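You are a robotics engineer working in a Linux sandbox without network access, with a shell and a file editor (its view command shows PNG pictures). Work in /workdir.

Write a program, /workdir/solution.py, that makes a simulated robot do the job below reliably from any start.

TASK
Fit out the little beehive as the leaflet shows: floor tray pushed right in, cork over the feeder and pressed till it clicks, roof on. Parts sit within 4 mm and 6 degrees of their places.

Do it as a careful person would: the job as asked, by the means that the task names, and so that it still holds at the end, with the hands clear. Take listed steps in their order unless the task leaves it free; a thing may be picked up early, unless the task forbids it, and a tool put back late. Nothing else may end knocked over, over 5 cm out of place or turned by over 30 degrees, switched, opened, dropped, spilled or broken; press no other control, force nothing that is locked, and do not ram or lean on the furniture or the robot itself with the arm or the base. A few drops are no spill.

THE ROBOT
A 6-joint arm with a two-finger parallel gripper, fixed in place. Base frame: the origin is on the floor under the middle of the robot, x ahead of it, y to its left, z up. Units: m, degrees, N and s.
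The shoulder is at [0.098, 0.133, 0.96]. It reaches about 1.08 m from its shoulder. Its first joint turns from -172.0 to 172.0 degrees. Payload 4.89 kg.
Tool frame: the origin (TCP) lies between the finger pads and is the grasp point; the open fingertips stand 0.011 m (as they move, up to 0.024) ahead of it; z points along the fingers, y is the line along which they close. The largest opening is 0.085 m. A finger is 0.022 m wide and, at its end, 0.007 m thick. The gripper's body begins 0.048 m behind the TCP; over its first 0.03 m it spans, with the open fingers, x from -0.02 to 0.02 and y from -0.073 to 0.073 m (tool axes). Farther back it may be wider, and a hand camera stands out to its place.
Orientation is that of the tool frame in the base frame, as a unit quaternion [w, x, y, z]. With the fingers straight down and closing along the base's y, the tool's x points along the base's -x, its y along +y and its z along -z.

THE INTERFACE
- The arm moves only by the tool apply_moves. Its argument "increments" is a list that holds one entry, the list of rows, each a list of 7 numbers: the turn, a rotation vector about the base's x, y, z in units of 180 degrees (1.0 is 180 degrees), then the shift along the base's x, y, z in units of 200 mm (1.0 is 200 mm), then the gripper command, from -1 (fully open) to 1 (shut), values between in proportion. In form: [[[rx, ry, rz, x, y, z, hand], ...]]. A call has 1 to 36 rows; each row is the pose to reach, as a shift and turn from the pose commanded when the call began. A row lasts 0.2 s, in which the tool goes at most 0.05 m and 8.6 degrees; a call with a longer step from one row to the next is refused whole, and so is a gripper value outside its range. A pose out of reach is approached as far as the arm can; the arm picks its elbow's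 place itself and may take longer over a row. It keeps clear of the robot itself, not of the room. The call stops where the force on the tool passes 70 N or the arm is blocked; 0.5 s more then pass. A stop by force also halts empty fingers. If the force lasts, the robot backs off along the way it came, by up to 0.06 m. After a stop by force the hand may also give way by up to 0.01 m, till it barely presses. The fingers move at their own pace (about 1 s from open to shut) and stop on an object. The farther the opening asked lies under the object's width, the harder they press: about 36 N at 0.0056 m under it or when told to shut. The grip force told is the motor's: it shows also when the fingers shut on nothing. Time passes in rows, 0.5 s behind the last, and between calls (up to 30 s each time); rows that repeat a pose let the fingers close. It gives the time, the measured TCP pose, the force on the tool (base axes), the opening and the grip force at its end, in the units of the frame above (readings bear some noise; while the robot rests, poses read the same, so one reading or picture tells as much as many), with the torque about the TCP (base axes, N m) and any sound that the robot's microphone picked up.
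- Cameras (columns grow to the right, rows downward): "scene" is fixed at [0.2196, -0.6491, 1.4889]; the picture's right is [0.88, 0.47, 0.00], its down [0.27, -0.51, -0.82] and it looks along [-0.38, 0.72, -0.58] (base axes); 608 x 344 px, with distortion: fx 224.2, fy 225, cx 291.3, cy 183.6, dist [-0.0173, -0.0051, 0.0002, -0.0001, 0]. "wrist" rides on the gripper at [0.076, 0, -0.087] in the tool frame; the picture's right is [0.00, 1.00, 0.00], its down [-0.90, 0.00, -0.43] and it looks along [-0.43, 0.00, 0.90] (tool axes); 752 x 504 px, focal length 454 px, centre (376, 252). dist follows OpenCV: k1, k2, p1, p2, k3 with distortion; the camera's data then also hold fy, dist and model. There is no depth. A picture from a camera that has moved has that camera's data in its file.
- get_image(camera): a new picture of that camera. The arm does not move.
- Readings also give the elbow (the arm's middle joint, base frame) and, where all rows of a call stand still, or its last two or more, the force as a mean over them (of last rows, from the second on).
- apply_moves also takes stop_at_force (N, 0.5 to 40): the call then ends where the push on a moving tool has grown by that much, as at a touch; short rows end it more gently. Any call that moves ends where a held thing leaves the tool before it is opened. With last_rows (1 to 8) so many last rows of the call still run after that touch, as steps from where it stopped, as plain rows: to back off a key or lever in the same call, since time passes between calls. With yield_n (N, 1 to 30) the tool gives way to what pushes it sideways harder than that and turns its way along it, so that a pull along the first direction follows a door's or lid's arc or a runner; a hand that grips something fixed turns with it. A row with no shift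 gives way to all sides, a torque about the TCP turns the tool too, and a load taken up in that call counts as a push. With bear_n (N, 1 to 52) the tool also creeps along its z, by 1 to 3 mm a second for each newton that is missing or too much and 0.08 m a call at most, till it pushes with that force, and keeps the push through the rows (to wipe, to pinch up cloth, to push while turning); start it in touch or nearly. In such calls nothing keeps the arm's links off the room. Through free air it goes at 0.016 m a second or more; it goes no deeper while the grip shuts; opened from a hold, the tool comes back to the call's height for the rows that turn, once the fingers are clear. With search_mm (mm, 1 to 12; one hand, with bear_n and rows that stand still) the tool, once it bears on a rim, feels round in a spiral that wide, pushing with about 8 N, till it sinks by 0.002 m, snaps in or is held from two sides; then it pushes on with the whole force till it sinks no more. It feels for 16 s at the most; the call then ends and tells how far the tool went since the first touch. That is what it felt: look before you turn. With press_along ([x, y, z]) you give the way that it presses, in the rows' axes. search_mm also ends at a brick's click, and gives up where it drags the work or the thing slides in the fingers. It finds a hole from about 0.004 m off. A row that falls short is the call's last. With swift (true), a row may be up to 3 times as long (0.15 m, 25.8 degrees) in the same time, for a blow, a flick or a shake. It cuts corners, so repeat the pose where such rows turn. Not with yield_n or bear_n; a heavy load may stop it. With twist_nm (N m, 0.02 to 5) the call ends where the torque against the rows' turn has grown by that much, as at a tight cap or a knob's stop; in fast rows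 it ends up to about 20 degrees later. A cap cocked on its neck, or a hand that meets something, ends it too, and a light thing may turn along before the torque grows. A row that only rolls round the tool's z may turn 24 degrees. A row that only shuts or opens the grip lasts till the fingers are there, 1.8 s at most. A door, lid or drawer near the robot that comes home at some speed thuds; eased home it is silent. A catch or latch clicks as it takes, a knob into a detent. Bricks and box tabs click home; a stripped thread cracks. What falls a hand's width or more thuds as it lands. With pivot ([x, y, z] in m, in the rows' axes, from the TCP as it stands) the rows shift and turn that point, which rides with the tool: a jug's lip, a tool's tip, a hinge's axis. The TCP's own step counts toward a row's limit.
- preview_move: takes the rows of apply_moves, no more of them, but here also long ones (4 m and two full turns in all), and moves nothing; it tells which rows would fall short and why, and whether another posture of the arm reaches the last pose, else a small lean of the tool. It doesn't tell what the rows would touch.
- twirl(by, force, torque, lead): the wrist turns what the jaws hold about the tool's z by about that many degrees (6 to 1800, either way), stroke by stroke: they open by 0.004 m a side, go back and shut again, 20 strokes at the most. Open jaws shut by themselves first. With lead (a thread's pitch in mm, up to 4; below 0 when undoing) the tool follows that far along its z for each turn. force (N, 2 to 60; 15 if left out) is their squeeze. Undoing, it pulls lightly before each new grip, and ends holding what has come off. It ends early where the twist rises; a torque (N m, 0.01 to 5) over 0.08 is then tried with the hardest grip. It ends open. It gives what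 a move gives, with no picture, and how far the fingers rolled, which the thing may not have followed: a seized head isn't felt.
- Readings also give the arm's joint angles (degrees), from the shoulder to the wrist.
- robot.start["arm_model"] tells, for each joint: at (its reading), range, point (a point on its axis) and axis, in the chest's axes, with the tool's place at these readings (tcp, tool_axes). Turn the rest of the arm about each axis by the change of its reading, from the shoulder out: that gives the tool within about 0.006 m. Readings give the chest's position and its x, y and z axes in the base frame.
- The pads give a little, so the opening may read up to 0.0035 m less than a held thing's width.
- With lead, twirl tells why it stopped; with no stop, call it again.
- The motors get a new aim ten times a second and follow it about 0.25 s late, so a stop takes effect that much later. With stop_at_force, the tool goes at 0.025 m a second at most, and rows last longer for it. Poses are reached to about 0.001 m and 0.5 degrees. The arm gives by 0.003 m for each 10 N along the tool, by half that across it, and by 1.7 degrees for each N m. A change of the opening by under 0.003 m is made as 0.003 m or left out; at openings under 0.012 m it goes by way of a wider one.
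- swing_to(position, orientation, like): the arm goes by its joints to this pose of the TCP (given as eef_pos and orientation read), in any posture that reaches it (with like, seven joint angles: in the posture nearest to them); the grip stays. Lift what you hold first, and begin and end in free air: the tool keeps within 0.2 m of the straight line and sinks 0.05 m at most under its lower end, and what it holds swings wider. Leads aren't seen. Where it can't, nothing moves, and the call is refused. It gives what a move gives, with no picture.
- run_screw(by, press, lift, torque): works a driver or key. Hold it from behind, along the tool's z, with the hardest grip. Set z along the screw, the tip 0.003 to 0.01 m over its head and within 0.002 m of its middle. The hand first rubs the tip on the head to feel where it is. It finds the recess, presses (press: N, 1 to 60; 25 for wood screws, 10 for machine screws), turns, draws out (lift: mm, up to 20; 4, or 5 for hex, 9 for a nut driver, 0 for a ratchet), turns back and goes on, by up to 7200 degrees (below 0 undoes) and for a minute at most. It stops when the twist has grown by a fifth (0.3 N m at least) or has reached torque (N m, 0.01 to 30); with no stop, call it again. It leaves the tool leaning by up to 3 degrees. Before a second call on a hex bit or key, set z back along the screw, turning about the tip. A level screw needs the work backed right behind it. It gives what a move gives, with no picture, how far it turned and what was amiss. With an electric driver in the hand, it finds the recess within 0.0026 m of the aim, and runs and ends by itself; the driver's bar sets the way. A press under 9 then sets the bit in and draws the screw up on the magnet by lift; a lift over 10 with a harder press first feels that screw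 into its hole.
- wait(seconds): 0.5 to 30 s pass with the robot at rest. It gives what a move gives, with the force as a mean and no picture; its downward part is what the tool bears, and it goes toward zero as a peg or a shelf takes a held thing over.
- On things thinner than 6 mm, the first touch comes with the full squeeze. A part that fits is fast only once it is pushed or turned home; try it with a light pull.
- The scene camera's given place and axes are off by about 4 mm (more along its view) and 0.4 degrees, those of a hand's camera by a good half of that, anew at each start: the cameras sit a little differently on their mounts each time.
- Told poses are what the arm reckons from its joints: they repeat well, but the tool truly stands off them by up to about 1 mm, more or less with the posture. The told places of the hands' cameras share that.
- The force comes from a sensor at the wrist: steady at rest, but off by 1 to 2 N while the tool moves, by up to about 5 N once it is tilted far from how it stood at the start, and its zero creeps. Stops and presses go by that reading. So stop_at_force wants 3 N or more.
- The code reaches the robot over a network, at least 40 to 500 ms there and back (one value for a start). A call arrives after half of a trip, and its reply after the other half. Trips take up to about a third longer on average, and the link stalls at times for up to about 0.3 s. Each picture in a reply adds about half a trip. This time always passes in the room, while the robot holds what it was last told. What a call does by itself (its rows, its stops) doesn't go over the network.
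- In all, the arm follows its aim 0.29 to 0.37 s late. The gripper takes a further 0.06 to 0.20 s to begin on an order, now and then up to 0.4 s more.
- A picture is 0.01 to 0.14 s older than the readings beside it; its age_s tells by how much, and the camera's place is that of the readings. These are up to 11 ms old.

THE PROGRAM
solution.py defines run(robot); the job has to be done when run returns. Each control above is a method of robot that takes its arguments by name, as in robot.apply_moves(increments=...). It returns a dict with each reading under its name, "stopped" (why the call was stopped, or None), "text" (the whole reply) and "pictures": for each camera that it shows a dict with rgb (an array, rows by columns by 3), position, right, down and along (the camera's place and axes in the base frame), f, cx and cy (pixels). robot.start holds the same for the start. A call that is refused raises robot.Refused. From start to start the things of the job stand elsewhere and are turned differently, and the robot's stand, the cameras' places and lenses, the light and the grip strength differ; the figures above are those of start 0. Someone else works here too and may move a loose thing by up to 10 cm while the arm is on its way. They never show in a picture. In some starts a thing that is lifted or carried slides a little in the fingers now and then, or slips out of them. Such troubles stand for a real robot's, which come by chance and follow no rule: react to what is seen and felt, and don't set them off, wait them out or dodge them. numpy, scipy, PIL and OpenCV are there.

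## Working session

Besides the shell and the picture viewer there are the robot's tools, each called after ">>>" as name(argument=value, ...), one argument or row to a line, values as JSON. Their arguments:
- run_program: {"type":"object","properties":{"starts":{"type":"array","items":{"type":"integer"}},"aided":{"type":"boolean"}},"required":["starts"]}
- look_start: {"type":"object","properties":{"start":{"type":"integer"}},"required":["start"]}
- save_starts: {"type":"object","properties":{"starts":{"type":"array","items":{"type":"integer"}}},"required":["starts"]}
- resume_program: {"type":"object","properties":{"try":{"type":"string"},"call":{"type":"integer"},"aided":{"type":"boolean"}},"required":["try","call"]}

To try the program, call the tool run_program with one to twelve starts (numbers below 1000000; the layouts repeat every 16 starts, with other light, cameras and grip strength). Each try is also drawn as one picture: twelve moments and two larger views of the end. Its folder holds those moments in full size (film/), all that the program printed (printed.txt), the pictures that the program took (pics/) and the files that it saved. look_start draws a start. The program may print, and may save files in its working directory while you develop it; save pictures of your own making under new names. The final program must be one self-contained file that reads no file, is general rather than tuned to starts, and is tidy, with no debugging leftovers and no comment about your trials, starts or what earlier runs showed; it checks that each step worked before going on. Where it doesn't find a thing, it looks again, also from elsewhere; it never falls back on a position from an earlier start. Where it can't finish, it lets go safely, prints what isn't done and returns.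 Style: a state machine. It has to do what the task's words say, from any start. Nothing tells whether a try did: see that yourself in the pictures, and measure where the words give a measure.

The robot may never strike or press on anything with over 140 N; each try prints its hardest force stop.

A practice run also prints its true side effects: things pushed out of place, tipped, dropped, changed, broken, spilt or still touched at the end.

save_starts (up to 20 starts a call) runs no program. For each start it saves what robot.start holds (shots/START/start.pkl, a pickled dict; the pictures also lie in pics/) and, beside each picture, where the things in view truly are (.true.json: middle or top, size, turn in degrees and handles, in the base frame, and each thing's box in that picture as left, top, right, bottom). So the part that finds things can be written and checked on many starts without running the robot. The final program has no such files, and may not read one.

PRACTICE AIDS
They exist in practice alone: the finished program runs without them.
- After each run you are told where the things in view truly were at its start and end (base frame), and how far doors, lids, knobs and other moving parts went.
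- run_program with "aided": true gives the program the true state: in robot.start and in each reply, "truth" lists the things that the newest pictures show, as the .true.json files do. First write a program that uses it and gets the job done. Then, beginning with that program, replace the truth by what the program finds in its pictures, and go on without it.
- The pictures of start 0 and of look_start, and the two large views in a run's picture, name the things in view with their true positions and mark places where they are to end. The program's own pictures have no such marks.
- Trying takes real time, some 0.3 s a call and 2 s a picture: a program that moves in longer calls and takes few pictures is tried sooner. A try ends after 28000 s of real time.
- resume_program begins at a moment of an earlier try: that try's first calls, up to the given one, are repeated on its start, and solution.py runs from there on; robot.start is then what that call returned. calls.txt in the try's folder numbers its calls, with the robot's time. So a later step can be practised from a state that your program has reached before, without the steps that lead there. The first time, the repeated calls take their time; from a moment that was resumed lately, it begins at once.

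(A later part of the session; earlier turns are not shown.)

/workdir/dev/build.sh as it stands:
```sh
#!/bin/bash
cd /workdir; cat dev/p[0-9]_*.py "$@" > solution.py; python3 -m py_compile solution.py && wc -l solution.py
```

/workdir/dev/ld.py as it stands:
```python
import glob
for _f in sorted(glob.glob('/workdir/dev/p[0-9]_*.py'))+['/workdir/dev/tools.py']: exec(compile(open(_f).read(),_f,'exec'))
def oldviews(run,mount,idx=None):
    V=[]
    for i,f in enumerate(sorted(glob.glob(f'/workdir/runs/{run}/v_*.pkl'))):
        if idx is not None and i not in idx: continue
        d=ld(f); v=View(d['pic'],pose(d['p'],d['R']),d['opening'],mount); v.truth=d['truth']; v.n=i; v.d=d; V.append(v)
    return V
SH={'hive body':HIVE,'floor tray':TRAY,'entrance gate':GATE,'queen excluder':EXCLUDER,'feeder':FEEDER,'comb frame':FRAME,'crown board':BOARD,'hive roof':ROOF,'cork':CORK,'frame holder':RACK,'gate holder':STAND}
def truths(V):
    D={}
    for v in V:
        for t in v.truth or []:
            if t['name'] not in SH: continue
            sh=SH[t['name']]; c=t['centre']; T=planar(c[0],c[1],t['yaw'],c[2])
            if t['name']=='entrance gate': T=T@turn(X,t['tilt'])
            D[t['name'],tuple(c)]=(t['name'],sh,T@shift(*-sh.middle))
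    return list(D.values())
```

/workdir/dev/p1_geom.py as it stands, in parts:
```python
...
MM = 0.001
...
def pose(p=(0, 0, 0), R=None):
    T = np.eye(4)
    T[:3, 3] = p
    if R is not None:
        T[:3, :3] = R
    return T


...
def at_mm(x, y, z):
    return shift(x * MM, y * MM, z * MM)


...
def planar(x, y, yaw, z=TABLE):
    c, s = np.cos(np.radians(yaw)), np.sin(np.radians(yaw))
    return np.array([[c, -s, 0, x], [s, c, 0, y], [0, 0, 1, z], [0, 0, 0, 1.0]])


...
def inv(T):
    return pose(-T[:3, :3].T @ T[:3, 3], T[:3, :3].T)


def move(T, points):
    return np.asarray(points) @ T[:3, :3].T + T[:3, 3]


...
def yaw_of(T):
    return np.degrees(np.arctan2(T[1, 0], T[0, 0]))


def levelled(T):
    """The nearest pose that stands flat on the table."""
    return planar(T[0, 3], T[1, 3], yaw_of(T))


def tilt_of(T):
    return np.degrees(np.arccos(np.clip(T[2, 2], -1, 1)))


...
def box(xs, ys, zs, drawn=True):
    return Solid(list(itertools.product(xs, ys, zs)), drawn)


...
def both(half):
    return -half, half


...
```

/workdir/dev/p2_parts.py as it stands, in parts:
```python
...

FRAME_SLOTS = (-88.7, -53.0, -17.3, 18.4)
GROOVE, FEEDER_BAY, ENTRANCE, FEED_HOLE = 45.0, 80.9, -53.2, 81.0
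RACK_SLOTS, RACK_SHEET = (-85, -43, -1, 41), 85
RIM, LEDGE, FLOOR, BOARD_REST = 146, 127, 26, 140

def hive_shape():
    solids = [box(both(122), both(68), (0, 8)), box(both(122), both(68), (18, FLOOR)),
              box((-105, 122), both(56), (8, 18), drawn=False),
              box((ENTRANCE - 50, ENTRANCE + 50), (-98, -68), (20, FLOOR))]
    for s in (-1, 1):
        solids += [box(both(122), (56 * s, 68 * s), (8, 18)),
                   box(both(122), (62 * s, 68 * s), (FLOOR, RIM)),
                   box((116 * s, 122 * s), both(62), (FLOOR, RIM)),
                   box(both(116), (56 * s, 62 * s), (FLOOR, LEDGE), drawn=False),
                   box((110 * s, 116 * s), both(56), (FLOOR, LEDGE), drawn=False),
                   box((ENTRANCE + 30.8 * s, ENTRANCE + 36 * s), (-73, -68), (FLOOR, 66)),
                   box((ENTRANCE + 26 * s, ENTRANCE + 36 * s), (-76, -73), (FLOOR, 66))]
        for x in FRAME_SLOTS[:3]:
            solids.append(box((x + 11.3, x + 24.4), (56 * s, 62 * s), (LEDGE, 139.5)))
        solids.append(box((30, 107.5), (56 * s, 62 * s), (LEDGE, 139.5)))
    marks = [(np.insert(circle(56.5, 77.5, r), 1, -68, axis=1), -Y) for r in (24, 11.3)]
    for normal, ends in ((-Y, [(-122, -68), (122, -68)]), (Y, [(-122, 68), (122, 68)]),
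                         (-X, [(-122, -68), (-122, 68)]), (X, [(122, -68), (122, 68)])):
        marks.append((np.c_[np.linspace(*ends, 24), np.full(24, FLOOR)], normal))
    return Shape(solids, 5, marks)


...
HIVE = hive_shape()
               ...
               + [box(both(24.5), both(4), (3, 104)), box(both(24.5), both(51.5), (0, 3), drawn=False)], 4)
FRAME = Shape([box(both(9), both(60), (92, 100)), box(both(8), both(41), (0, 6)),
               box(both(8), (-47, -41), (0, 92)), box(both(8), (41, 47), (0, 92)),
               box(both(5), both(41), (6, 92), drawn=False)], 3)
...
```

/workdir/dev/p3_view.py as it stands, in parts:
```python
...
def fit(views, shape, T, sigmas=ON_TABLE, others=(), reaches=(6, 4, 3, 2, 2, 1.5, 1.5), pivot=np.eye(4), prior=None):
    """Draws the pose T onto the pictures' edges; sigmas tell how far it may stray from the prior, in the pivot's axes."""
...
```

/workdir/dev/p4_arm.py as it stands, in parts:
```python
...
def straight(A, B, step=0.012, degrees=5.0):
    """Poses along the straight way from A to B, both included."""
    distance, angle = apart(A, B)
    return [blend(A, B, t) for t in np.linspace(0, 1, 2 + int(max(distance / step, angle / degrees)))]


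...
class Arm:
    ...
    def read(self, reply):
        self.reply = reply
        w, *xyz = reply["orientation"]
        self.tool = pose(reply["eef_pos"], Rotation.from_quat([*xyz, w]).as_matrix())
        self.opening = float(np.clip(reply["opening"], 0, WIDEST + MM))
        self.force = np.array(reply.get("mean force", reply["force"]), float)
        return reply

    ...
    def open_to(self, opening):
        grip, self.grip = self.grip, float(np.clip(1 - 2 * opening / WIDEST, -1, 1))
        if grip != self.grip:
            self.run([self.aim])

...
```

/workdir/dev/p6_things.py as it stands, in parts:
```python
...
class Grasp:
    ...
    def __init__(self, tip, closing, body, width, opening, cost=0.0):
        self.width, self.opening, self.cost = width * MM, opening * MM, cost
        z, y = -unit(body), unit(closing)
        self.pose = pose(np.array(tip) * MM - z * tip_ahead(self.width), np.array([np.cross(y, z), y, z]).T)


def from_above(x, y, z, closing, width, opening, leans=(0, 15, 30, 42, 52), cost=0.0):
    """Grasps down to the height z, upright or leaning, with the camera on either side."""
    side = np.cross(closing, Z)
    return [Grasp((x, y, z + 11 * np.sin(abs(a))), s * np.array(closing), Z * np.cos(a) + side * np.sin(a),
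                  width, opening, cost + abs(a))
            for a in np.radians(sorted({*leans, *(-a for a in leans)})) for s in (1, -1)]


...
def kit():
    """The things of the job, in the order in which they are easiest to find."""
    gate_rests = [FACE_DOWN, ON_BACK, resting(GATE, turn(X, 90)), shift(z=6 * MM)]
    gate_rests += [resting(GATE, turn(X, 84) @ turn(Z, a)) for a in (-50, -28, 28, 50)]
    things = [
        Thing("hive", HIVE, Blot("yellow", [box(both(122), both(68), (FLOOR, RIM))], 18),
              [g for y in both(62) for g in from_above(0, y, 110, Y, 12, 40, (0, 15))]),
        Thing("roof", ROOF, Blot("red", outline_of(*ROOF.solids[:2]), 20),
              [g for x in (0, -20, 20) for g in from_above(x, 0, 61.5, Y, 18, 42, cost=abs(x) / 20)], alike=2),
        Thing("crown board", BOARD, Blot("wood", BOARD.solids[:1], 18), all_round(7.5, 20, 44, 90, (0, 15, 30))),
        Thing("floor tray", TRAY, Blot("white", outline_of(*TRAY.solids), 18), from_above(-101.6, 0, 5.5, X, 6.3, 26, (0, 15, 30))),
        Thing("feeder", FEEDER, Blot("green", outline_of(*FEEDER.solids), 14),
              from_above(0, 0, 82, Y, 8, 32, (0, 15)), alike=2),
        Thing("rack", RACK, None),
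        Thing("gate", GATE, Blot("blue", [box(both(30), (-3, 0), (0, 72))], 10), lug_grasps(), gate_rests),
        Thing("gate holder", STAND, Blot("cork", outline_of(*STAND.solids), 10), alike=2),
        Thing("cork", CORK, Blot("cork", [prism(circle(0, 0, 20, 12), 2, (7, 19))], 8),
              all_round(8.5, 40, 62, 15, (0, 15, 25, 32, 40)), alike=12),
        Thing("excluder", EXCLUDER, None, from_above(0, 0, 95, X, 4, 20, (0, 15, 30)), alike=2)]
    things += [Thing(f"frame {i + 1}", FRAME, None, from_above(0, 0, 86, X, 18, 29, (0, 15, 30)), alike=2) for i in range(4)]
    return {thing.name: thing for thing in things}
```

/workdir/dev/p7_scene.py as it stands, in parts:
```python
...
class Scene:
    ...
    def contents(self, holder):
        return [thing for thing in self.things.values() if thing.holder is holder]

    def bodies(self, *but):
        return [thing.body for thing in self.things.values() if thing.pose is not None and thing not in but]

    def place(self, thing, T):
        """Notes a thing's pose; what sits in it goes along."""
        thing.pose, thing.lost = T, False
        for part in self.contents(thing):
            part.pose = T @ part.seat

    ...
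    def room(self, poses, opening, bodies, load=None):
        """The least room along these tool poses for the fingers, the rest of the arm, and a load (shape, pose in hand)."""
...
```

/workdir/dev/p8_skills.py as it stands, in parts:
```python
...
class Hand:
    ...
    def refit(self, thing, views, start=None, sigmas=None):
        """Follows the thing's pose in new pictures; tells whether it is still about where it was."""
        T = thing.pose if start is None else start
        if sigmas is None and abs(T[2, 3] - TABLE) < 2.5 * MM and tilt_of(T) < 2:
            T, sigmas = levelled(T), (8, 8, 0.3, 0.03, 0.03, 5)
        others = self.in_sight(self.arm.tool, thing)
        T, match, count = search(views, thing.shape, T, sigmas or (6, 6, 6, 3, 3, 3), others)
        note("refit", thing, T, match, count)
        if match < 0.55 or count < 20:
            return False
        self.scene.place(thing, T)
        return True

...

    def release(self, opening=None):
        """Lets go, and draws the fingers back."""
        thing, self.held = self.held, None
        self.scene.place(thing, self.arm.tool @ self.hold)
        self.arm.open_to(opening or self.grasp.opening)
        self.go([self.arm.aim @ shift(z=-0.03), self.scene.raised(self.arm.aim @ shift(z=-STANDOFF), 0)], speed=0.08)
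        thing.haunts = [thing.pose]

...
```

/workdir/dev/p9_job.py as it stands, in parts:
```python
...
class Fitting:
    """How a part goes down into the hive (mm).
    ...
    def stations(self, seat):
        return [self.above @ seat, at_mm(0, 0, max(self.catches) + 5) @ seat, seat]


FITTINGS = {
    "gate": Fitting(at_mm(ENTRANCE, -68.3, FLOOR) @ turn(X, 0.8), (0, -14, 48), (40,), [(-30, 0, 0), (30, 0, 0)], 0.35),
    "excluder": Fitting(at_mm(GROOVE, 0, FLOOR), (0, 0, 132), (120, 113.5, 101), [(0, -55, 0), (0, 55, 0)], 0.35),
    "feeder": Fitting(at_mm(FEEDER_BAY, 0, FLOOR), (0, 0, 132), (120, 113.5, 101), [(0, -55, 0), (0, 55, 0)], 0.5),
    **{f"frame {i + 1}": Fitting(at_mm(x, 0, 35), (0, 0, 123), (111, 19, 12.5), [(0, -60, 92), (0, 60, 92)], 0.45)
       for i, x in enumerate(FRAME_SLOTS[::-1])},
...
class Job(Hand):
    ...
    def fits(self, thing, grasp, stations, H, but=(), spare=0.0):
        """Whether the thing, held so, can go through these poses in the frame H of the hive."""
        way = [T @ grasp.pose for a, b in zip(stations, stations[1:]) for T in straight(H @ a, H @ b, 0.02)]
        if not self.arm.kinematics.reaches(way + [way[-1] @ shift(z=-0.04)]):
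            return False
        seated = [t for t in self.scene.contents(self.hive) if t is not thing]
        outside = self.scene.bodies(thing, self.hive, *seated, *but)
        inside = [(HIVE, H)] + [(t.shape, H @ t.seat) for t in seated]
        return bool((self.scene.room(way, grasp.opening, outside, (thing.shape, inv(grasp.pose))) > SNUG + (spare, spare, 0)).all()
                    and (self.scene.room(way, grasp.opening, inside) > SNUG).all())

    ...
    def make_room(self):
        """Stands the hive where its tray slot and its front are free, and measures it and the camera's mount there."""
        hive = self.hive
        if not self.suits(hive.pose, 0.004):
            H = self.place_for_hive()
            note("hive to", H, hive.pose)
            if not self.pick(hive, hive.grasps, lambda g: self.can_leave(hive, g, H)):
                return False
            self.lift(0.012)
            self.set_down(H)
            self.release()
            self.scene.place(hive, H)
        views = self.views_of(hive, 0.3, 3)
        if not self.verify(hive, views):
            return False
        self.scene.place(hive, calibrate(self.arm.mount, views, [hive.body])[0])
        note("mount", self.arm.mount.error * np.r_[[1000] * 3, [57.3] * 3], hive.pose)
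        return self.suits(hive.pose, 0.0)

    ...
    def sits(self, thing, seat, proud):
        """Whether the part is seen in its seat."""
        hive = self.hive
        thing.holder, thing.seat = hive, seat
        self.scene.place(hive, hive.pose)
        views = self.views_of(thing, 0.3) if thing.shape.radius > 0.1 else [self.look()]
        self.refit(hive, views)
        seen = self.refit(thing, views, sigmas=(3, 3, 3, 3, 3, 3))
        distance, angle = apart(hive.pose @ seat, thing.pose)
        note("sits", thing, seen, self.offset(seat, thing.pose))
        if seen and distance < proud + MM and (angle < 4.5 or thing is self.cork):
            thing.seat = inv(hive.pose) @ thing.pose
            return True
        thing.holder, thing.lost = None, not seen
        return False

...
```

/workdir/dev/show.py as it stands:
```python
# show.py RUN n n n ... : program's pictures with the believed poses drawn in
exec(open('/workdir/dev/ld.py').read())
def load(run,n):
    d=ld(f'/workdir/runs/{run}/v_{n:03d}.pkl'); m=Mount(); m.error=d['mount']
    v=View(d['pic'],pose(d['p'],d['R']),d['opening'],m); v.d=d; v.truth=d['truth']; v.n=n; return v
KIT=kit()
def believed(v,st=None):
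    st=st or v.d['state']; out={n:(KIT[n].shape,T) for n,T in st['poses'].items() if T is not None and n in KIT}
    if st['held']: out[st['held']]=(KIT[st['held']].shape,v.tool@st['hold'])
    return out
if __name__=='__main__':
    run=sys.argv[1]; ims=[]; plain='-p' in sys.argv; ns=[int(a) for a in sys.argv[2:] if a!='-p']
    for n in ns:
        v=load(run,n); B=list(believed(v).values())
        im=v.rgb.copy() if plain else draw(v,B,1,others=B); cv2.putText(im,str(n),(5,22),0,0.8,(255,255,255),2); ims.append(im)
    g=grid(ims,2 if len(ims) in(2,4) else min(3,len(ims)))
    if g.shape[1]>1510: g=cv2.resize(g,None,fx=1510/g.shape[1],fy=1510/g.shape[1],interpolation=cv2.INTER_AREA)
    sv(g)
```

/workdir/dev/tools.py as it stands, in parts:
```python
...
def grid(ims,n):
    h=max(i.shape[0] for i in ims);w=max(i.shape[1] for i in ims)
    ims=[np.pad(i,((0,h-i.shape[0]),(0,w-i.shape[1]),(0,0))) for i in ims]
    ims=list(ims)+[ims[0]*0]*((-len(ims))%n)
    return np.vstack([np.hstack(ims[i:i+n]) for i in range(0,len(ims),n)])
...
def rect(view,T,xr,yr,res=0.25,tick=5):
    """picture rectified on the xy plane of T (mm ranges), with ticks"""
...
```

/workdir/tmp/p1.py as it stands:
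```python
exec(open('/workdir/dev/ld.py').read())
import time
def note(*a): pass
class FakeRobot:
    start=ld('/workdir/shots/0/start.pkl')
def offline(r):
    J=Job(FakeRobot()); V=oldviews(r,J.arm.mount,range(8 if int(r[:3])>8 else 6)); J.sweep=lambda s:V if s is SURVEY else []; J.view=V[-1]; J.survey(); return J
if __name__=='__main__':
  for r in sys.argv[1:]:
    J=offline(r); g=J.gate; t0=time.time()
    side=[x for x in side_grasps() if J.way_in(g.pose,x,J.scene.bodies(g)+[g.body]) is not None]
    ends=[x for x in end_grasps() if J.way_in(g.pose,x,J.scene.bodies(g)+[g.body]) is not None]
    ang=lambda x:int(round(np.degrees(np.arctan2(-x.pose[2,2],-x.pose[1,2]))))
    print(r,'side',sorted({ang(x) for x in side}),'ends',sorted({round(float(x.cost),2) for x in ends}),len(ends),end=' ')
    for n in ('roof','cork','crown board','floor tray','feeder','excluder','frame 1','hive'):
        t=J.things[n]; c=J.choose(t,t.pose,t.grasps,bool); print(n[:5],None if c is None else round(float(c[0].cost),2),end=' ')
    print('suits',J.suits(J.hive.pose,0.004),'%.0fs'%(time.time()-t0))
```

>>> run_program(
  starts=[1],
  aided=true,
)

```text
start 1: the program ran to its end; ended at 343 s after 132 calls; force stops 0; side effects: none; picture: runs/014_start1/film.png
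truly, at the start (base frame, m): hive body middle [0.69, 0.246, 0.813], turned -42.0 degrees; floor tray middle [0.418, 0.422, 0.754], turned -82.0 degrees; entrance gate middle [0.957, -0.17, 0.745], turned 42.0 degrees; queen excluder middle [0.874, -0.048, 0.803], turned -43.0 degrees; feeder middle [0.292, 0.615, 0.792], turned 101.0 degrees; comb frame middle [0.75, 0.067, 0.798], turned -43.0 degrees; comb frame middle [0.78, 0.039, 0.798], turned -43.0 degrees; comb frame middle [0.811, 0.01, 0.798], turned -43.0 degrees; comb frame middle [0.842, -0.018, 0.798], turned -43.0 degrees; crown board middle [0.587, 0.533, 0.751], turned -45.0 degrees; hive roof middle [0.972, 0.12, 0.778], turned -44.0 degrees; cork middle [1.065, -0.104, 0.75], turned 36.0 degrees
truly, at the end (base frame, m): hive body middle [0.69, 0.246, 0.813], turned -42.0 degrees; entrance gate middle [0.605, 0.231, 0.802], turned -42.0 degrees; queen excluder middle [0.733, 0.226, 0.821], turned -42.0 degrees; feeder middle [0.76, 0.201, 0.818], turned 138.0 degrees; comb frame middle [0.75, 0.067, 0.798], turned -43.0 degrees; comb frame middle [0.781, 0.038, 0.798], turned -43.0 degrees; comb frame middle [0.812, 0.01, 0.798], turned -43.0 degrees; comb frame middle [0.843, -0.019, 0.798], turned -43.0 degrees; crown board middle [0.587, 0.533, 0.751], turned -45.0 degrees; hive roof middle [0.972, 0.12, 0.778], turned -44.0 degrees; cork middle [1.065, -0.104, 0.75], turned 36.0 degrees; frame holder middle [0.813, 0.009, 0.754], turned -43.0 degrees; leaflet middle [0.847, 0.584, 0.873], turned -52.0 degrees; gate holder middle [0.958, -0.074, 0.753], turned 45.0 degrees
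While trying to put the frame 1 in: the frame 1 can't be taken.
While trying to put the frame 1 in: the frame 1 can't be taken.
While trying to put the frame 1 in: the frame 1 can't be taken.
While trying to put the frame 1 in: the frame 1 can't be taken.
While trying to put the frame 1 in: the frame 1 can't be taken.
While trying to put the frame 1 in: the frame 1 can't be taken.
Not done: put the frame 1 in; put the frame 2 in; put the frame 3 in; put the frame 4 in; put the crown board in; put the cork in; press the cork till it clicks; put the roof on; check the hive
```

```bash
cd /workdir; R=$(ls -d runs/* | tail -1); sed -n '/STATE put the excl/,$p' $R/log.txt | grep -v settle | cut -c1-170
```

```text
#81 v24 t229 STATE put the excluder in
#81 v24 t229 grasp excluder [0.0 0.0 119.4|127.3 -127.3 0.0] 0 [-0.001 -0.001  0.09 ]
#84 v25 t235 refit excluder [2.2 -0.3 -0.7|-0.7 -0.0 -0.2] 0.9395 140
#86 v26 t238 near 0.9109 77
#88 v26 t243 grip excluder 0.0045 22.5 [-1.33  0.39  0.95]
#90 v27 t245 hold excluder 0.9096 66 [0.1 0.6 -0.1|-1.3 -0.1 -0.1]
#92 v28 t251 hold excluder 0.9272 66 [0.3 -0.1 0.2|0.0 -0.1 -0.1]
#92 v28 t251 refit hive [0.1 -0.1 -0.4|-0.0 0.0 -0.2] 0.8518 413
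#104 v28 t280 lowered excluder [-0.4 0.6 -0.5|0.1 0.1 -0.2]
#107 v29 t284 refit hive [-0.1 0.2 0.2|0.0 0.0 -0.0] 0.8223 338
#107 v29 t284 refit excluder [0.6 -0.8 0.4|-0.6 -0.2 -0.2] 0.8501 137
#107 v29 t284 sits excluder True [0.6 -0.8 0.4|-0.6 -0.2 -0.2]
#107 v29 t284 STATE put the feeder in
#107 v29 t284 grasp feeder [0.0 0.0 106.5|0.0 180.0 0.0] 0 [-0.   -0.    0.09]
#110 v30 t291 refit feeder [0.1 0.7 -0.4|0.0 -0.0 -0.1] 0.8148 257
#112 v31 t294 near 0.7935 230
#114 v31 t299 grip feeder 0.0081 25.5 [-0.47 -0.69  0.96]
#116 v32 t301 hold feeder 0.6816 168 [-0.3 -0.5 0.1|-0.1 -0.5 -0.1]
#118 v33 t309 hold feeder 0.7151 170 [0.5 0.2 0.1|0.0 0.0 0.0]
#118 v33 t309 refit hive [-0.0 -0.1 -0.4|-0.0 0.0 -0.0] 0.806 180
#124 v33 t328 lowered feeder [0.2 -0.2 -0.2|-0.1 -0.3 0.2]
#127 v34 t333 refit hive [-0.5 0.0 0.1|0.0 0.0 -0.0] 0.882 290
#127 v34 t333 refit feeder [-0.4 -0.3 -0.6|-0.1 -0.4 0.4] 0.7863 180
#127 v34 t333 sits feeder True [-0.4 -0.3 -0.6|-0.1 -0.4 0.4]
#127 v34 t333 STATE put the frame 1 in
#127 v34 t333 TROUBLE the frame 1 can't be taken
#128 v34 t335 STATE put the frame 1 in
#128 v34 t335 TROUBLE the frame 1 can't be taken
#129 v34 t337 STATE put the frame 1 in
#129 v34 t337 TROUBLE the frame 1 can't be taken
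#130 v34 t338 STATE put the frame 1 in
#130 v34 t338 TROUBLE the frame 1 can't be taken
#131 v34 t340 STATE put the frame 1 in
#131 v34 t340 TROUBLE the frame 1 can't be taken
#132 v34 t342 STATE put the frame 1 in
#132 v34 t342 TROUBLE the frame 1 can't be taken
```

```bash
cd /workdir; python3 - <<'E'
def sub(f,a,b):
    s=open(f).read(); assert a in s,(f,a); open(f,'w').write(s.replace(a,b))
sub('dev/p6_things.py','''        self.width, self.opening, self.cost = width * MM, opening * MM, cost
''','''        self.width, self.opening, self.cost = width * MM, opening * MM, cost
        self.loosened = min(max(width + 5.5, 15), opening) * MM
''')
sub('dev/p6_things.py','from_above(0, 0, 86, X, 18, 29,','from_above(0, 0, 87, X, 18, 29,')
sub('dev/p9_job.py','self.scene.room(way, grasp.opening, outside,','self.scene.room(way, grasp.loosened, outside,')
sub('dev/p9_job.py','self.scene.room(way, grasp.opening, inside)','self.scene.room(way, grasp.loosened, inside)')
sub('dev/p9_job.py','''                self.release()
                tray.holder''','''                self.release(self.grasp.loosened)
                tray.holder''')
sub('dev/p9_job.py','''                self.release()
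                return self.sits''','''                self.release(self.grasp.loosened)
                return self.sits''')
sub('dev/p9_job.py','''            self.release()
            self.scene.place(hive, H)''','''            self.release(self.grasp.opening)
            self.scene.place(hive, H)''')
sub('dev/p8_skills.py','def release(self, opening=None):','def release(self, opening):')
sub('dev/p8_skills.py','open_to(opening or self.grasp.opening)','open_to(opening)')
E
cat > tmp/s4.py <<'E'
import sys
sys.argv=['x']
exec(open('/workdir/tmp/p1.py').read().split("if __name__")[0])
J=offline('011_start1'); H=J.hive.pose
for n,f in FITTINGS.items():
    t=J.things[n]
    for g in [g for g in t.grasps if g.cost<0.08][:2]+[g for g in t.grasps if 0.2<g.cost<0.6][:0]:
        st=f.stations(f.seat)
        way = [T @ g.pose for a, b in zip(st, st[1:]) for T in straight(H @ a, H @ b, 0.02)]
        seated=J.scene.contents(J.hive)
        print(n, J.fits(t,g,st,H), (J.scene.room(way,g.loosened,[(HIVE,H)]+[s.body for s in seated])*1000).round(1), (J.scene.room([t.pose@g.pose],g.opening,J.scene.bodies())*1000).round(1))
    t.holder,t.seat=J.hive,f.seat; J.scene.place(J.hive,H)
E
python3 tmp/s4.py; dev/build.sh dev/dbg.py
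```

```text
gate True [   8.1   25.2 1000. ] [-1000. -1000. -1000.]
gate True [   8.1   25.2 1000. ] [-1000. -1000. -1000.]
excluder True [  44.8   29.8 1000. ] [   8.    20.1 1000. ]
excluder True [  44.8   29.8 1000. ] [   8.    20.1 1000. ]
feeder True [  17.9   14.8 1000. ] [  12.    14.9 1000. ]
feeder True [  17.9   14.8 1000. ] [  12.    14.9 1000. ]
frame 1 True [   1.8   21.2 1000. ] [   5.5   20.1 1000. ]
frame 1 True [   1.8   21.2 1000. ] [   5.5   20.1 1000. ]
frame 2 True [   3.9   23.2 1000. ] [   5.5   23.6 1000. ]
frame 2 True [   3.9   23.2 1000. ] [   5.5   23.6 1000. ]
frame 3 True [   4.    19.2 1000. ] [   5.5   23.6 1000. ]
frame 3 True [   4.    19.2 1000. ] [   5.5   23.6 1000. ]
frame 4 True [   2.1   12.2 1000. ] [   5.5   23.6 1000. ]
frame 4 True [   2.1   12.2 1000. ] [   5.5   23.6 1000. ]
crown board True [  12.6   43.  1000. ] [   3.5   20.9 1000. ]
crown board True [  12.6   43.  1000. ] [   3.5   23.7 1000. ]
cork True [   2.1   29.3 1000. ] [-1000. -1000. -1000.]
cork True [   2.1   29.3 1000. ] [-1000. -1000. -1000.]
roof True [  20.5   56.7 1000. ] [-1000. -1000. -1000.]
roof True [  20.5   56.7 1000. ] [-1000. -1000. -1000.]
1722 solution.py
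```

>>> run_program(
  starts=[1],
  aided=true,
)

```text
start 1: the program ran to its end; ended at 463 s after 183 calls; force stops 0; side effects: none; picture: runs/015_start1/film.png
truly, at the start (base frame, m): hive body middle [0.69, 0.246, 0.813], turned -42.0 degrees; floor tray middle [0.418, 0.422, 0.754], turned -82.0 degrees; entrance gate middle [0.957, -0.17, 0.745], turned 42.0 degrees; queen excluder middle [0.874, -0.048, 0.803], turned -43.0 degrees; feeder middle [0.292, 0.615, 0.792], turned 101.0 degrees; comb frame middle [0.75, 0.067, 0.798], turned -43.0 degrees; comb frame middle [0.78, 0.039, 0.798], turned -43.0 degrees; comb frame middle [0.811, 0.01, 0.798], turned -43.0 degrees; comb frame middle [0.842, -0.018, 0.798], turned -43.0 degrees; crown board middle [0.587, 0.533, 0.751], turned -45.0 degrees; hive roof middle [0.972, 0.12, 0.778], turned -44.0 degrees; cork middle [1.065, -0.104, 0.75], turned 36.0 degrees
truly, at the end (base frame, m): hive body middle [0.69, 0.245, 0.813], turned -42.0 degrees; entrance gate middle [0.606, 0.231, 0.802], turned -42.0 degrees; queen excluder middle [0.733, 0.226, 0.821], turned -42.0 degrees; feeder middle [0.761, 0.201, 0.818], turned 138.0 degrees; comb frame middle [0.714, 0.244, 0.827], turned -42.0 degrees; comb frame middle [0.781, 0.039, 0.798], turned -43.0 degrees; comb frame middle [0.812, 0.01, 0.798], turned -43.0 degrees; comb frame middle [0.842, -0.019, 0.798], turned -43.0 degrees; crown board middle [0.587, 0.533, 0.751], turned -45.0 degrees; hive roof middle [0.972, 0.12, 0.778], turned -44.0 degrees; cork middle [1.065, -0.104, 0.75], turned 36.0 degrees; frame holder middle [0.812, 0.009, 0.754], turned -43.0 degrees; leaflet middle [0.847, 0.584, 0.873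], turned -52.0 degrees
While trying to put the feeder in: the fingers missed the feeder.
While trying to put the frame 1 in: the frame 1 can't be taken.
While trying to put the frame 1 in: the frame 1 can't be taken.
While trying to put the frame 1 in: the frame 1 can't be taken.
While trying to put the frame 1 in: the frame 1 can't be taken.
While trying to put the frame 1 in: the frame 1 can't be taken.
Not done: put the frame 1 in; put the frame 2 in; put the frame 3 in; put the frame 4 in; put the crown board in; put the cork in; press the cork till it clicks; put the roof on; check the hive
```

```bash
cd /workdir; R=$(ls -d runs/* | tail -1); sed -n '/STATE put the frame 1/,$p' $R/log.txt | grep -v "settle\|refit hive" | cut -c1-170
```

```text
#131 v38 t340 STATE put the frame 1 in
#131 v38 t340 grasp frame 1 [0.0 0.0 111.4|127.3 -127.3 0.0] 0 [-0.001 -0.001  0.09 ]
#134 v39 t347 refit frame 1 [0.3 2.0 1.0|1.5 0.1 -0.2] 0.9322 98
#137 v40 t351 near 0.8994 98
#139 v40 t356 grip frame 1 0.018 25.9 [-0.63  0.13  1.15]
#141 v41 t358 hold frame 1 0.8622 71 [-0.2 -0.6 0.1|-0.1 1.8 0.0]
#143 v42 t363 hold frame 1 0.8632 72 [0.1 0.2 0.1|0.0 0.1 -0.0]
#145 v42 t373 lowered frame 1 [1.1 -0.3 20.6|-0.0 -0.3 -0.1]
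#147 v43 t376 hold frame 1 0.8482 71 [0.1 -0.1 -0.1|-0.1 -1.0 0.2]
#151 v43 t389 lowered frame 1 [0.6 0.9 19.6|0.3 -0.3 -0.2]
#153 v44 t392 hold frame 1 0.8944 74 [0.1 -0.1 0.5|-0.0 -2.1 -0.1]
#155 v44 t402 lowered frame 1 [1.1 1.3 19.4|0.4 -0.0 0.0]
#157 v45 t406 hold frame 1 0.9644 63 [-0.0 -0.3 0.0|-0.0 -1.1 0.1]
#164 v45 t425 lowered frame 1 [-0.3 0.1 8.7|0.2 0.2 0.1]
#166 v46 t428 hold frame 1 0.9467 62 [0.0 0.4 -0.1|0.0 0.0 0.0]
#169 v46 t441 lowered frame 1 [0.6 -1.2 1.8|-0.2 0.1 -0.0]
#172 v47 t446 refit frame 1 [0.2 0.2 4.4|0.5 0.2 0.0] 0.9773 92
#172 v47 t446 sits frame 1 True [0.2 0.2 4.4|0.5 0.2 0.0]
#172 v47 t446 STATE put the frame 1 in
#172 v47 t446 grasp frame 1 [0.0 0.0 111.4|127.3 -127.3 0.0] 0 [-0.    -0.001  0.09 ]
#175 v48 t450 refit frame 1 [6.4 -0.5 0.5|-0.1 -3.6 0.0] 0.978 123
#175 v48 t450 grasp frame 1 [0.0 0.0 111.4|127.3 -127.3 0.0] 0 [-0.004  0.003  0.09 ]
#177 v49 t452 refit frame 1 [7.7 0.2 -0.2|0.0 -4.5 0.1] 0.8644 139
#177 v49 t452 grasp frame 1 [0.0 0.0 111.4|127.3 -127.3 0.0] 0 [-0.009  0.008  0.089]
#179 v50 t454 refit frame 1 [5.4 1.9 -2.9|-0.1 -3.3 -0.0] 0.9159 126
#179 v50 t454 TROUBLE the frame 1 can't be taken
#180 v50 t457 STATE put the frame 1 in
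#180 v50 t457 TROUBLE the frame 1 can't be taken
#181 v50 t458 STATE put the frame 1 in
#181 v50 t458 TROUBLE the frame 1 can't be taken
#182 v50 t460 STATE put the frame 1 in
#182 v50 t460 TROUBLE the frame 1 can't be taken
#183 v50 t461 STATE put the frame 1 in
#183 v50 t461 TROUBLE the frame 1 can't be taken
```

```bash
cd /workdir; sed -n '/STATE put the feeder/,/STATE put the frame/p' runs/015_start1/log.txt | grep -v "settle" | cut -c1-120 | head -20; python3 dev/show.py 015_start1 42 45 47 50
```

```text
#102 v29 t275 STATE put the feeder in
#102 v29 t275 grasp feeder [0.0 0.0 106.5|0.0 180.0 0.0] 0 [ 0.   -0.    0.09]
#105 v30 t282 refit feeder [0.4 0.5 -0.5|-0.0 -0.0 -0.0] 0.8194 254
#107 v31 t285 near 0.08325 230
#108 v31 t288 TROUBLE the fingers missed the feeder
#109 v31 t289 STATE put the feeder in
#114 v33 t298 found feeder [352.5 674.3 740.0|0.6 -0.7 100.3]
#114 v33 t298 grasp feeder [0.0 0.0 106.5|0.0 180.0 0.0] 0 [-0.    -0.001  0.09 ]
#117 v34 t304 refit feeder [-1.0 0.2 -0.5|0.2 0.8 0.0] 0.8359 253
#119 v35 t307 near 0.7788 226
#121 v35 t312 grip feeder 0.0081 26.2 [ 0.09 -0.75  0.9 ]
#123 v36 t314 hold feeder 0.7229 167 [-0.3 -0.7 0.1|0.0 -0.6 0.1]
#125 v37 t322 hold feeder 0.7288 168 [0.3 -0.2 -0.0|-0.1 0.0 -0.1]
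#125 v37 t322 refit hive [-0.5 0.0 -0.3|-0.0 -0.0 -0.1] 0.8595 181
#128 v37 t336 lowered feeder [-0.1 -0.1 0.1|0.1 -0.2 0.0]
#131 v38 t340 refit hive [-0.2 -0.1 0.0|0.0 0.0 0.1] 0.8964 299
#131 v38 t340 refit feeder [-1.2 0.2 -0.4|0.3 -0.1 0.3] 0.8359 180
#131 v38 t340 sits feeder True [-1.2 0.2 -0.4|0.3 -0.1 0.3]
#131 v38 t340 STATE put the frame 1 in
```

View /workdir/tmp/o.png

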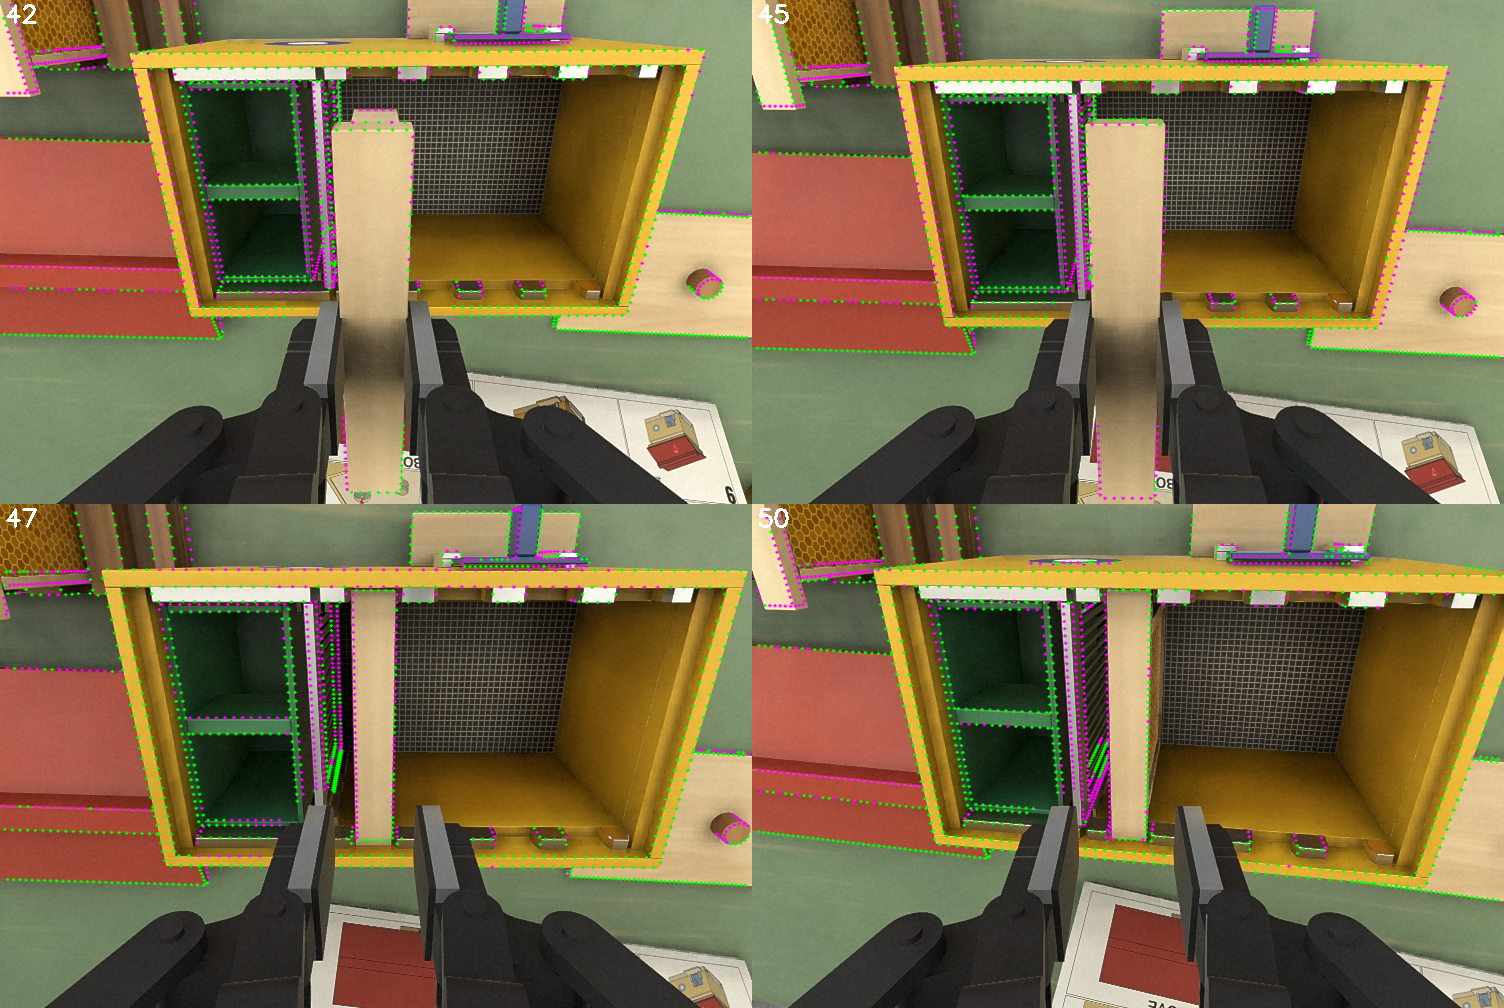

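```bash
cd /workdir; cat > tmp/g2.py <<'E'
import sys,time; sys.argv=['x']
exec(open('/workdir/dev/show.py').read().split("if __name__")[0])
R='015_start1'
for n in (39,41,42,43,44,45,46,47):
    v=load(R,n); st=v.d['state']; B=believed(v); T=B['frame 1'][1]
    t=min((t for t in v.truth if t['name']=='comb frame'),key=lambda t:np.linalg.norm(np.array(t['centre'])-move(T,FRAME.middle)))
    if n==39: print(t)
    print(n,move(inv(T),t['centre'])*1000,t.get('tilt'),t['yaw'], 'tool rel', (inv(T)@v.tool)[:3,3]*1000)
v=load(R,47); H=v.d['state']['poses']['hive']
a=rect(v,H@at_mm(0,0,137),(-10,60),(-75,-40),0.1); b=rect(v,H@at_mm(0,0,137),(-10,60),(40,75),0.1)
v=load(R,39); F=levelled(v.d['state']['poses']['frame 1'])
c=rect(v,F@at_mm(0,0,108),(-35,35),(-75,-40),0.1); d=rect(v,F@at_mm(0,0,108),(-35,35),(40,75),0.1)
sv(grid([b,d,a,c],2))
E
python3 tmp/g2.py
```

```text
{'name': 'comb frame', 'centre': [0.75, 0.067, 0.798], 'size': [0.018, 0.122, 0.1], 'yaw': -43.0, 'tilt': 0, 'foot_top_z': [0.748, 0.848]}
39 [ 0.5455 -0.383  49.667 ] 0 -43.0 tool rel [ -0.1321   0.266  201.4695]
41 [ 0.6463 -1.0601 48.4655] 0 -43.0 tool rel [  0.324    0.5764 111.5492]
42 [ 0.0723  0.5122 48.6069] 0 -43.0 tool rel [ -0.3323  -0.1387 111.6071]
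43 [ 0.1643  0.7902 48.8765] 1 -43.0 tool rel [ -0.0769  -0.1164 111.6781]
44 [ 0.3166  2.8227 49.9072] 2 -43.0 tool rel [ -0.2308   0.2729 111.5996]
45 [ 0.5334  1.9299 50.4039] 1 -42.0 tool rel [ -0.3356   0.9253 112.1034]
46 [-0.0739  0.7627 49.5421] 1 -42.0 tool rel [ -0.6723   1.2026 112.1393]
47 [ 0.5399 -0.3129 51.972 ] 0 -42.0 tool rel [ -0.7587   3.6425 203.672 ]
```

View /workdir/tmp/o.png

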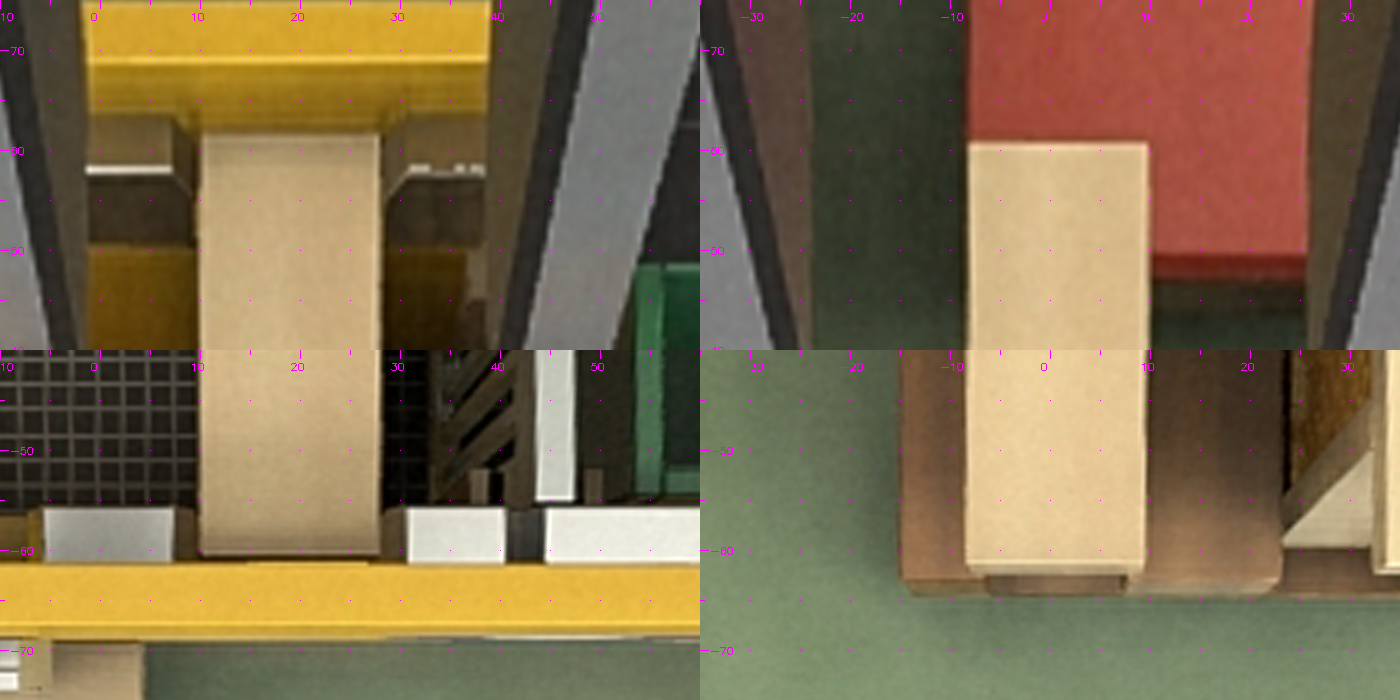

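```bash
cd /workdir; cat > tmp/g3.py <<'E'
import sys,time; sys.argv=['x']
exec(open('/workdir/dev/show.py').read().split("if __name__")[0])
R='015_start1'; seen={}
for n in range(0,50):
    for t in load(R,n).truth: seen.setdefault(t['name'],t)
for n,t in seen.items(): print(n,t['size'],((SH[n].high-SH[n].low)*1000).round(1) if n in SH else '')
ims=[]
for n in (26,28,37,42):
    v=load(R,n); H=v.d['state']['poses']['hive']; B=believed(v); oth=[b for k,b in B.items() if k!='hive']
    H=fit([v],HIVE,H,(3,3,0.5,0.03,0.03,2),oth)
    ims.append(rect(v,H@at_mm(0,0,139.5),(-125,125),(-72,-48),1/6,5))
    if n!=26: ims.append(rect(v,H@at_mm(0,0,139.5),(-125,125),(48,72),1/6,5))
sv(grid(ims,1))
E
python3 tmp/g3.py
```

```text
hive body [0.244, 0.166, 0.146] [244. 166. 146.]
floor tray [0.21, 0.11, 0.028] [209.8 110.   28. ]
entrance gate [0.06, 0.026, 0.072] [60.  24.8 72. ]
queen excluder [0.004, 0.111, 0.111] [  4. 111. 111.]
feeder [0.055, 0.109, 0.104] [ 55. 109. 104.]
comb frame [0.018, 0.122, 0.1] [ 18. 120. 100.]
crown board [0.23, 0.122, 0.022] [230. 122.  22.]
hive roof [0.276, 0.176, 0.076] [276. 176.  76.]
cork [0.04, 0.04, 0.019] [40. 40. 19.]
frame holder [0.215, 0.11, 0.028] [215. 110.  28.]
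gate holder [0.05, 0.064, 0.026] [50. 64. 26.]
leaflet [0.42, 0.193, 0.265] 
beeswax cake [0.092, 0.092, 0.03] 
```

View /workdir/tmp/o.png

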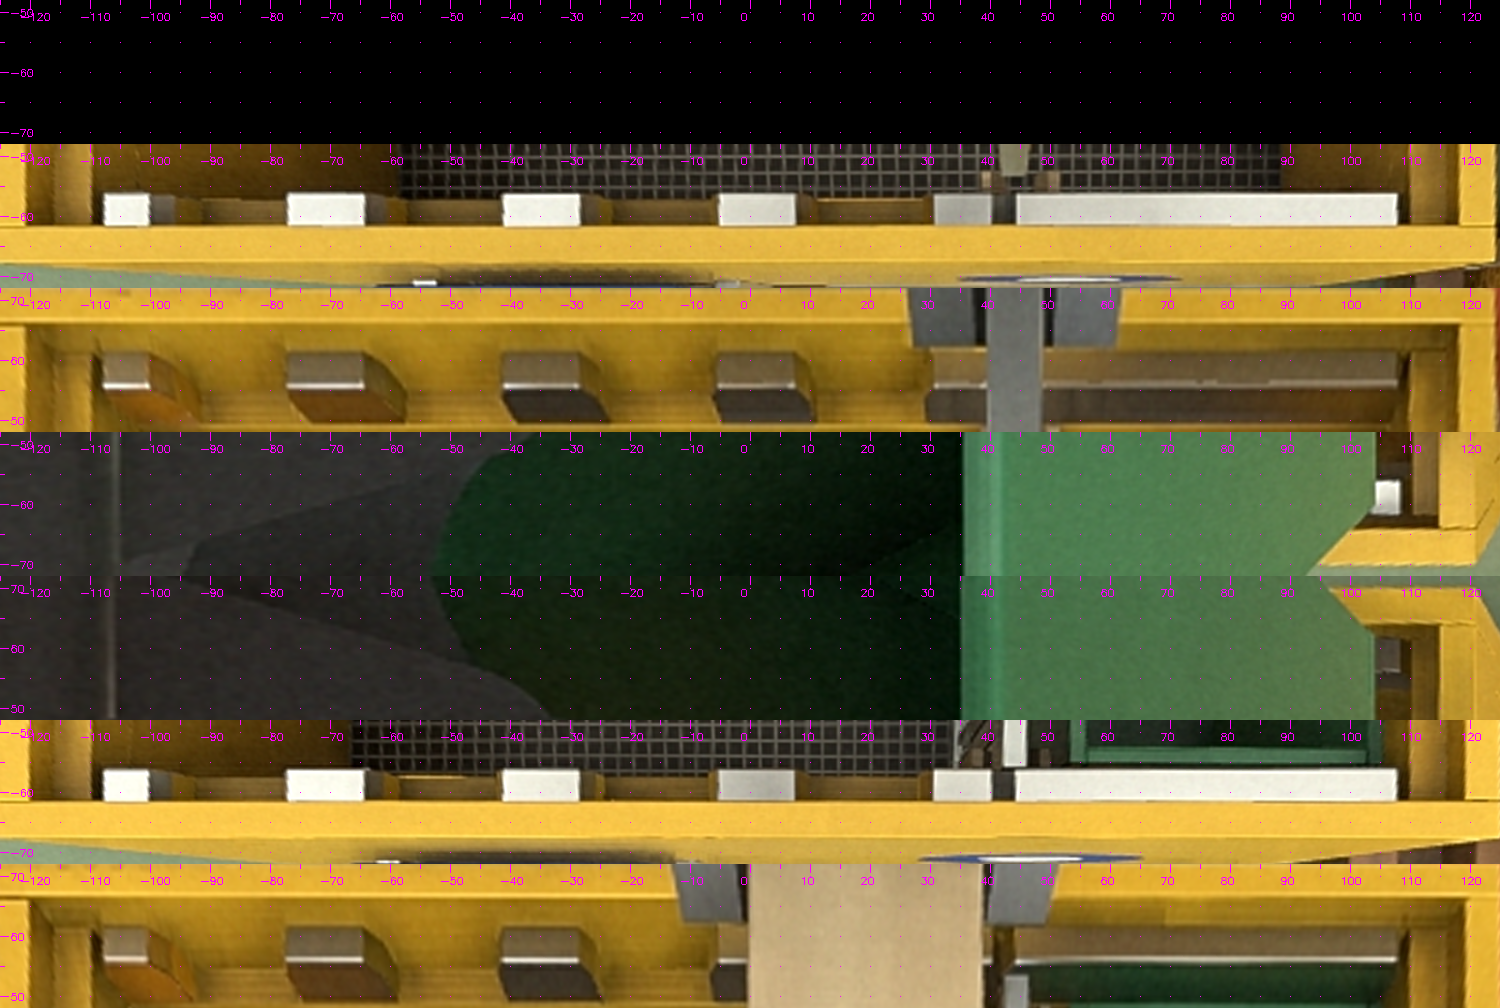

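```bash
cd /workdir; python3 - <<'E'
def sub(f,a,b):
    s=open(f).read(); assert a in s,(f,a); open(f,'w').write(s.replace(a,b))
sub('dev/p2_parts.py','(-88.7, -53.0, -17.3, 18.4)','(-89, -53, -17, 19)')
sub('dev/p2_parts.py','= 146, 127, 26, 140','= 146, 129, 26, 140')
sub('dev/p2_parts.py','box((x + 11.3, x + 24.4)','box((x + 11.5, x + 24.5)')
sub('dev/p2_parts.py','''        solids.append(box((30, 107.5), (56 * s, 62 * s), (LEDGE, 139.5)))''','''        solids += [box(xs, (56 * s, 62 * s), (LEDGE, 139.5)) for xs in ((-107.7, -100.5), (30.5, 40), (44.3, 107.7))]''')
sub('dev/p2_parts.py','box(both(9), both(60), (92, 100))','box(both(9), both(61), (92, 100))')
sub('dev/p9_job.py','Fitting(at_mm(x, 0, 35), (0, 0, 123), (111, 19, 12.5), [(0, -60, 92), (0, 60, 92)], 0.45)','Fitting(at_mm(x, 0, LEDGE - 92), (0, 0, 121), (109, 17, 10.5, 6), [(0, -61, 92), (0, 61, 92)], 0.4)')
sub('dev/p9_job.py','sigmas=(3, 3, 3, 3, 3, 3))','sigmas=(1.5, 1.5, 1.5, 0.5, 0.5, 1))')
sub('dev/p8_skills.py','''            T, sigmas = levelled(T), (8, 8, 0.3, 0.03, 0.03, 5)
''','''            T, sigmas = levelled(T), (8, 8, 0.3, 0.03, 0.03, 5)
        elif sigmas is None and tilt_of(T) < 3.5:
            T, sigmas = planar(*T[:2, 3], yaw_of(T), T[2, 3]), (4, 5, 1, 0.1, 0.7, 2)
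''')
E
dev/build.sh dev/dbg.py; cat > dev/lg.sh <<'E'
#!/bin/bash
# lg.sh RUNPATTERN FROM [TO] : log excerpt
for R in /workdir/runs/$1*; do echo "== $(basename $R)"; sed -n "/${2:-STATE}/,${3:+/$3/}${3:+p}$([ -z "$3" ] && echo '$p')" $R/log.txt | grep -v "settle\|refit hive\|near 0.[5-9]\|grasp " | cut -c1-150; done
E
chmod +x dev/lg.sh
```

```text
1724 solution.py
```

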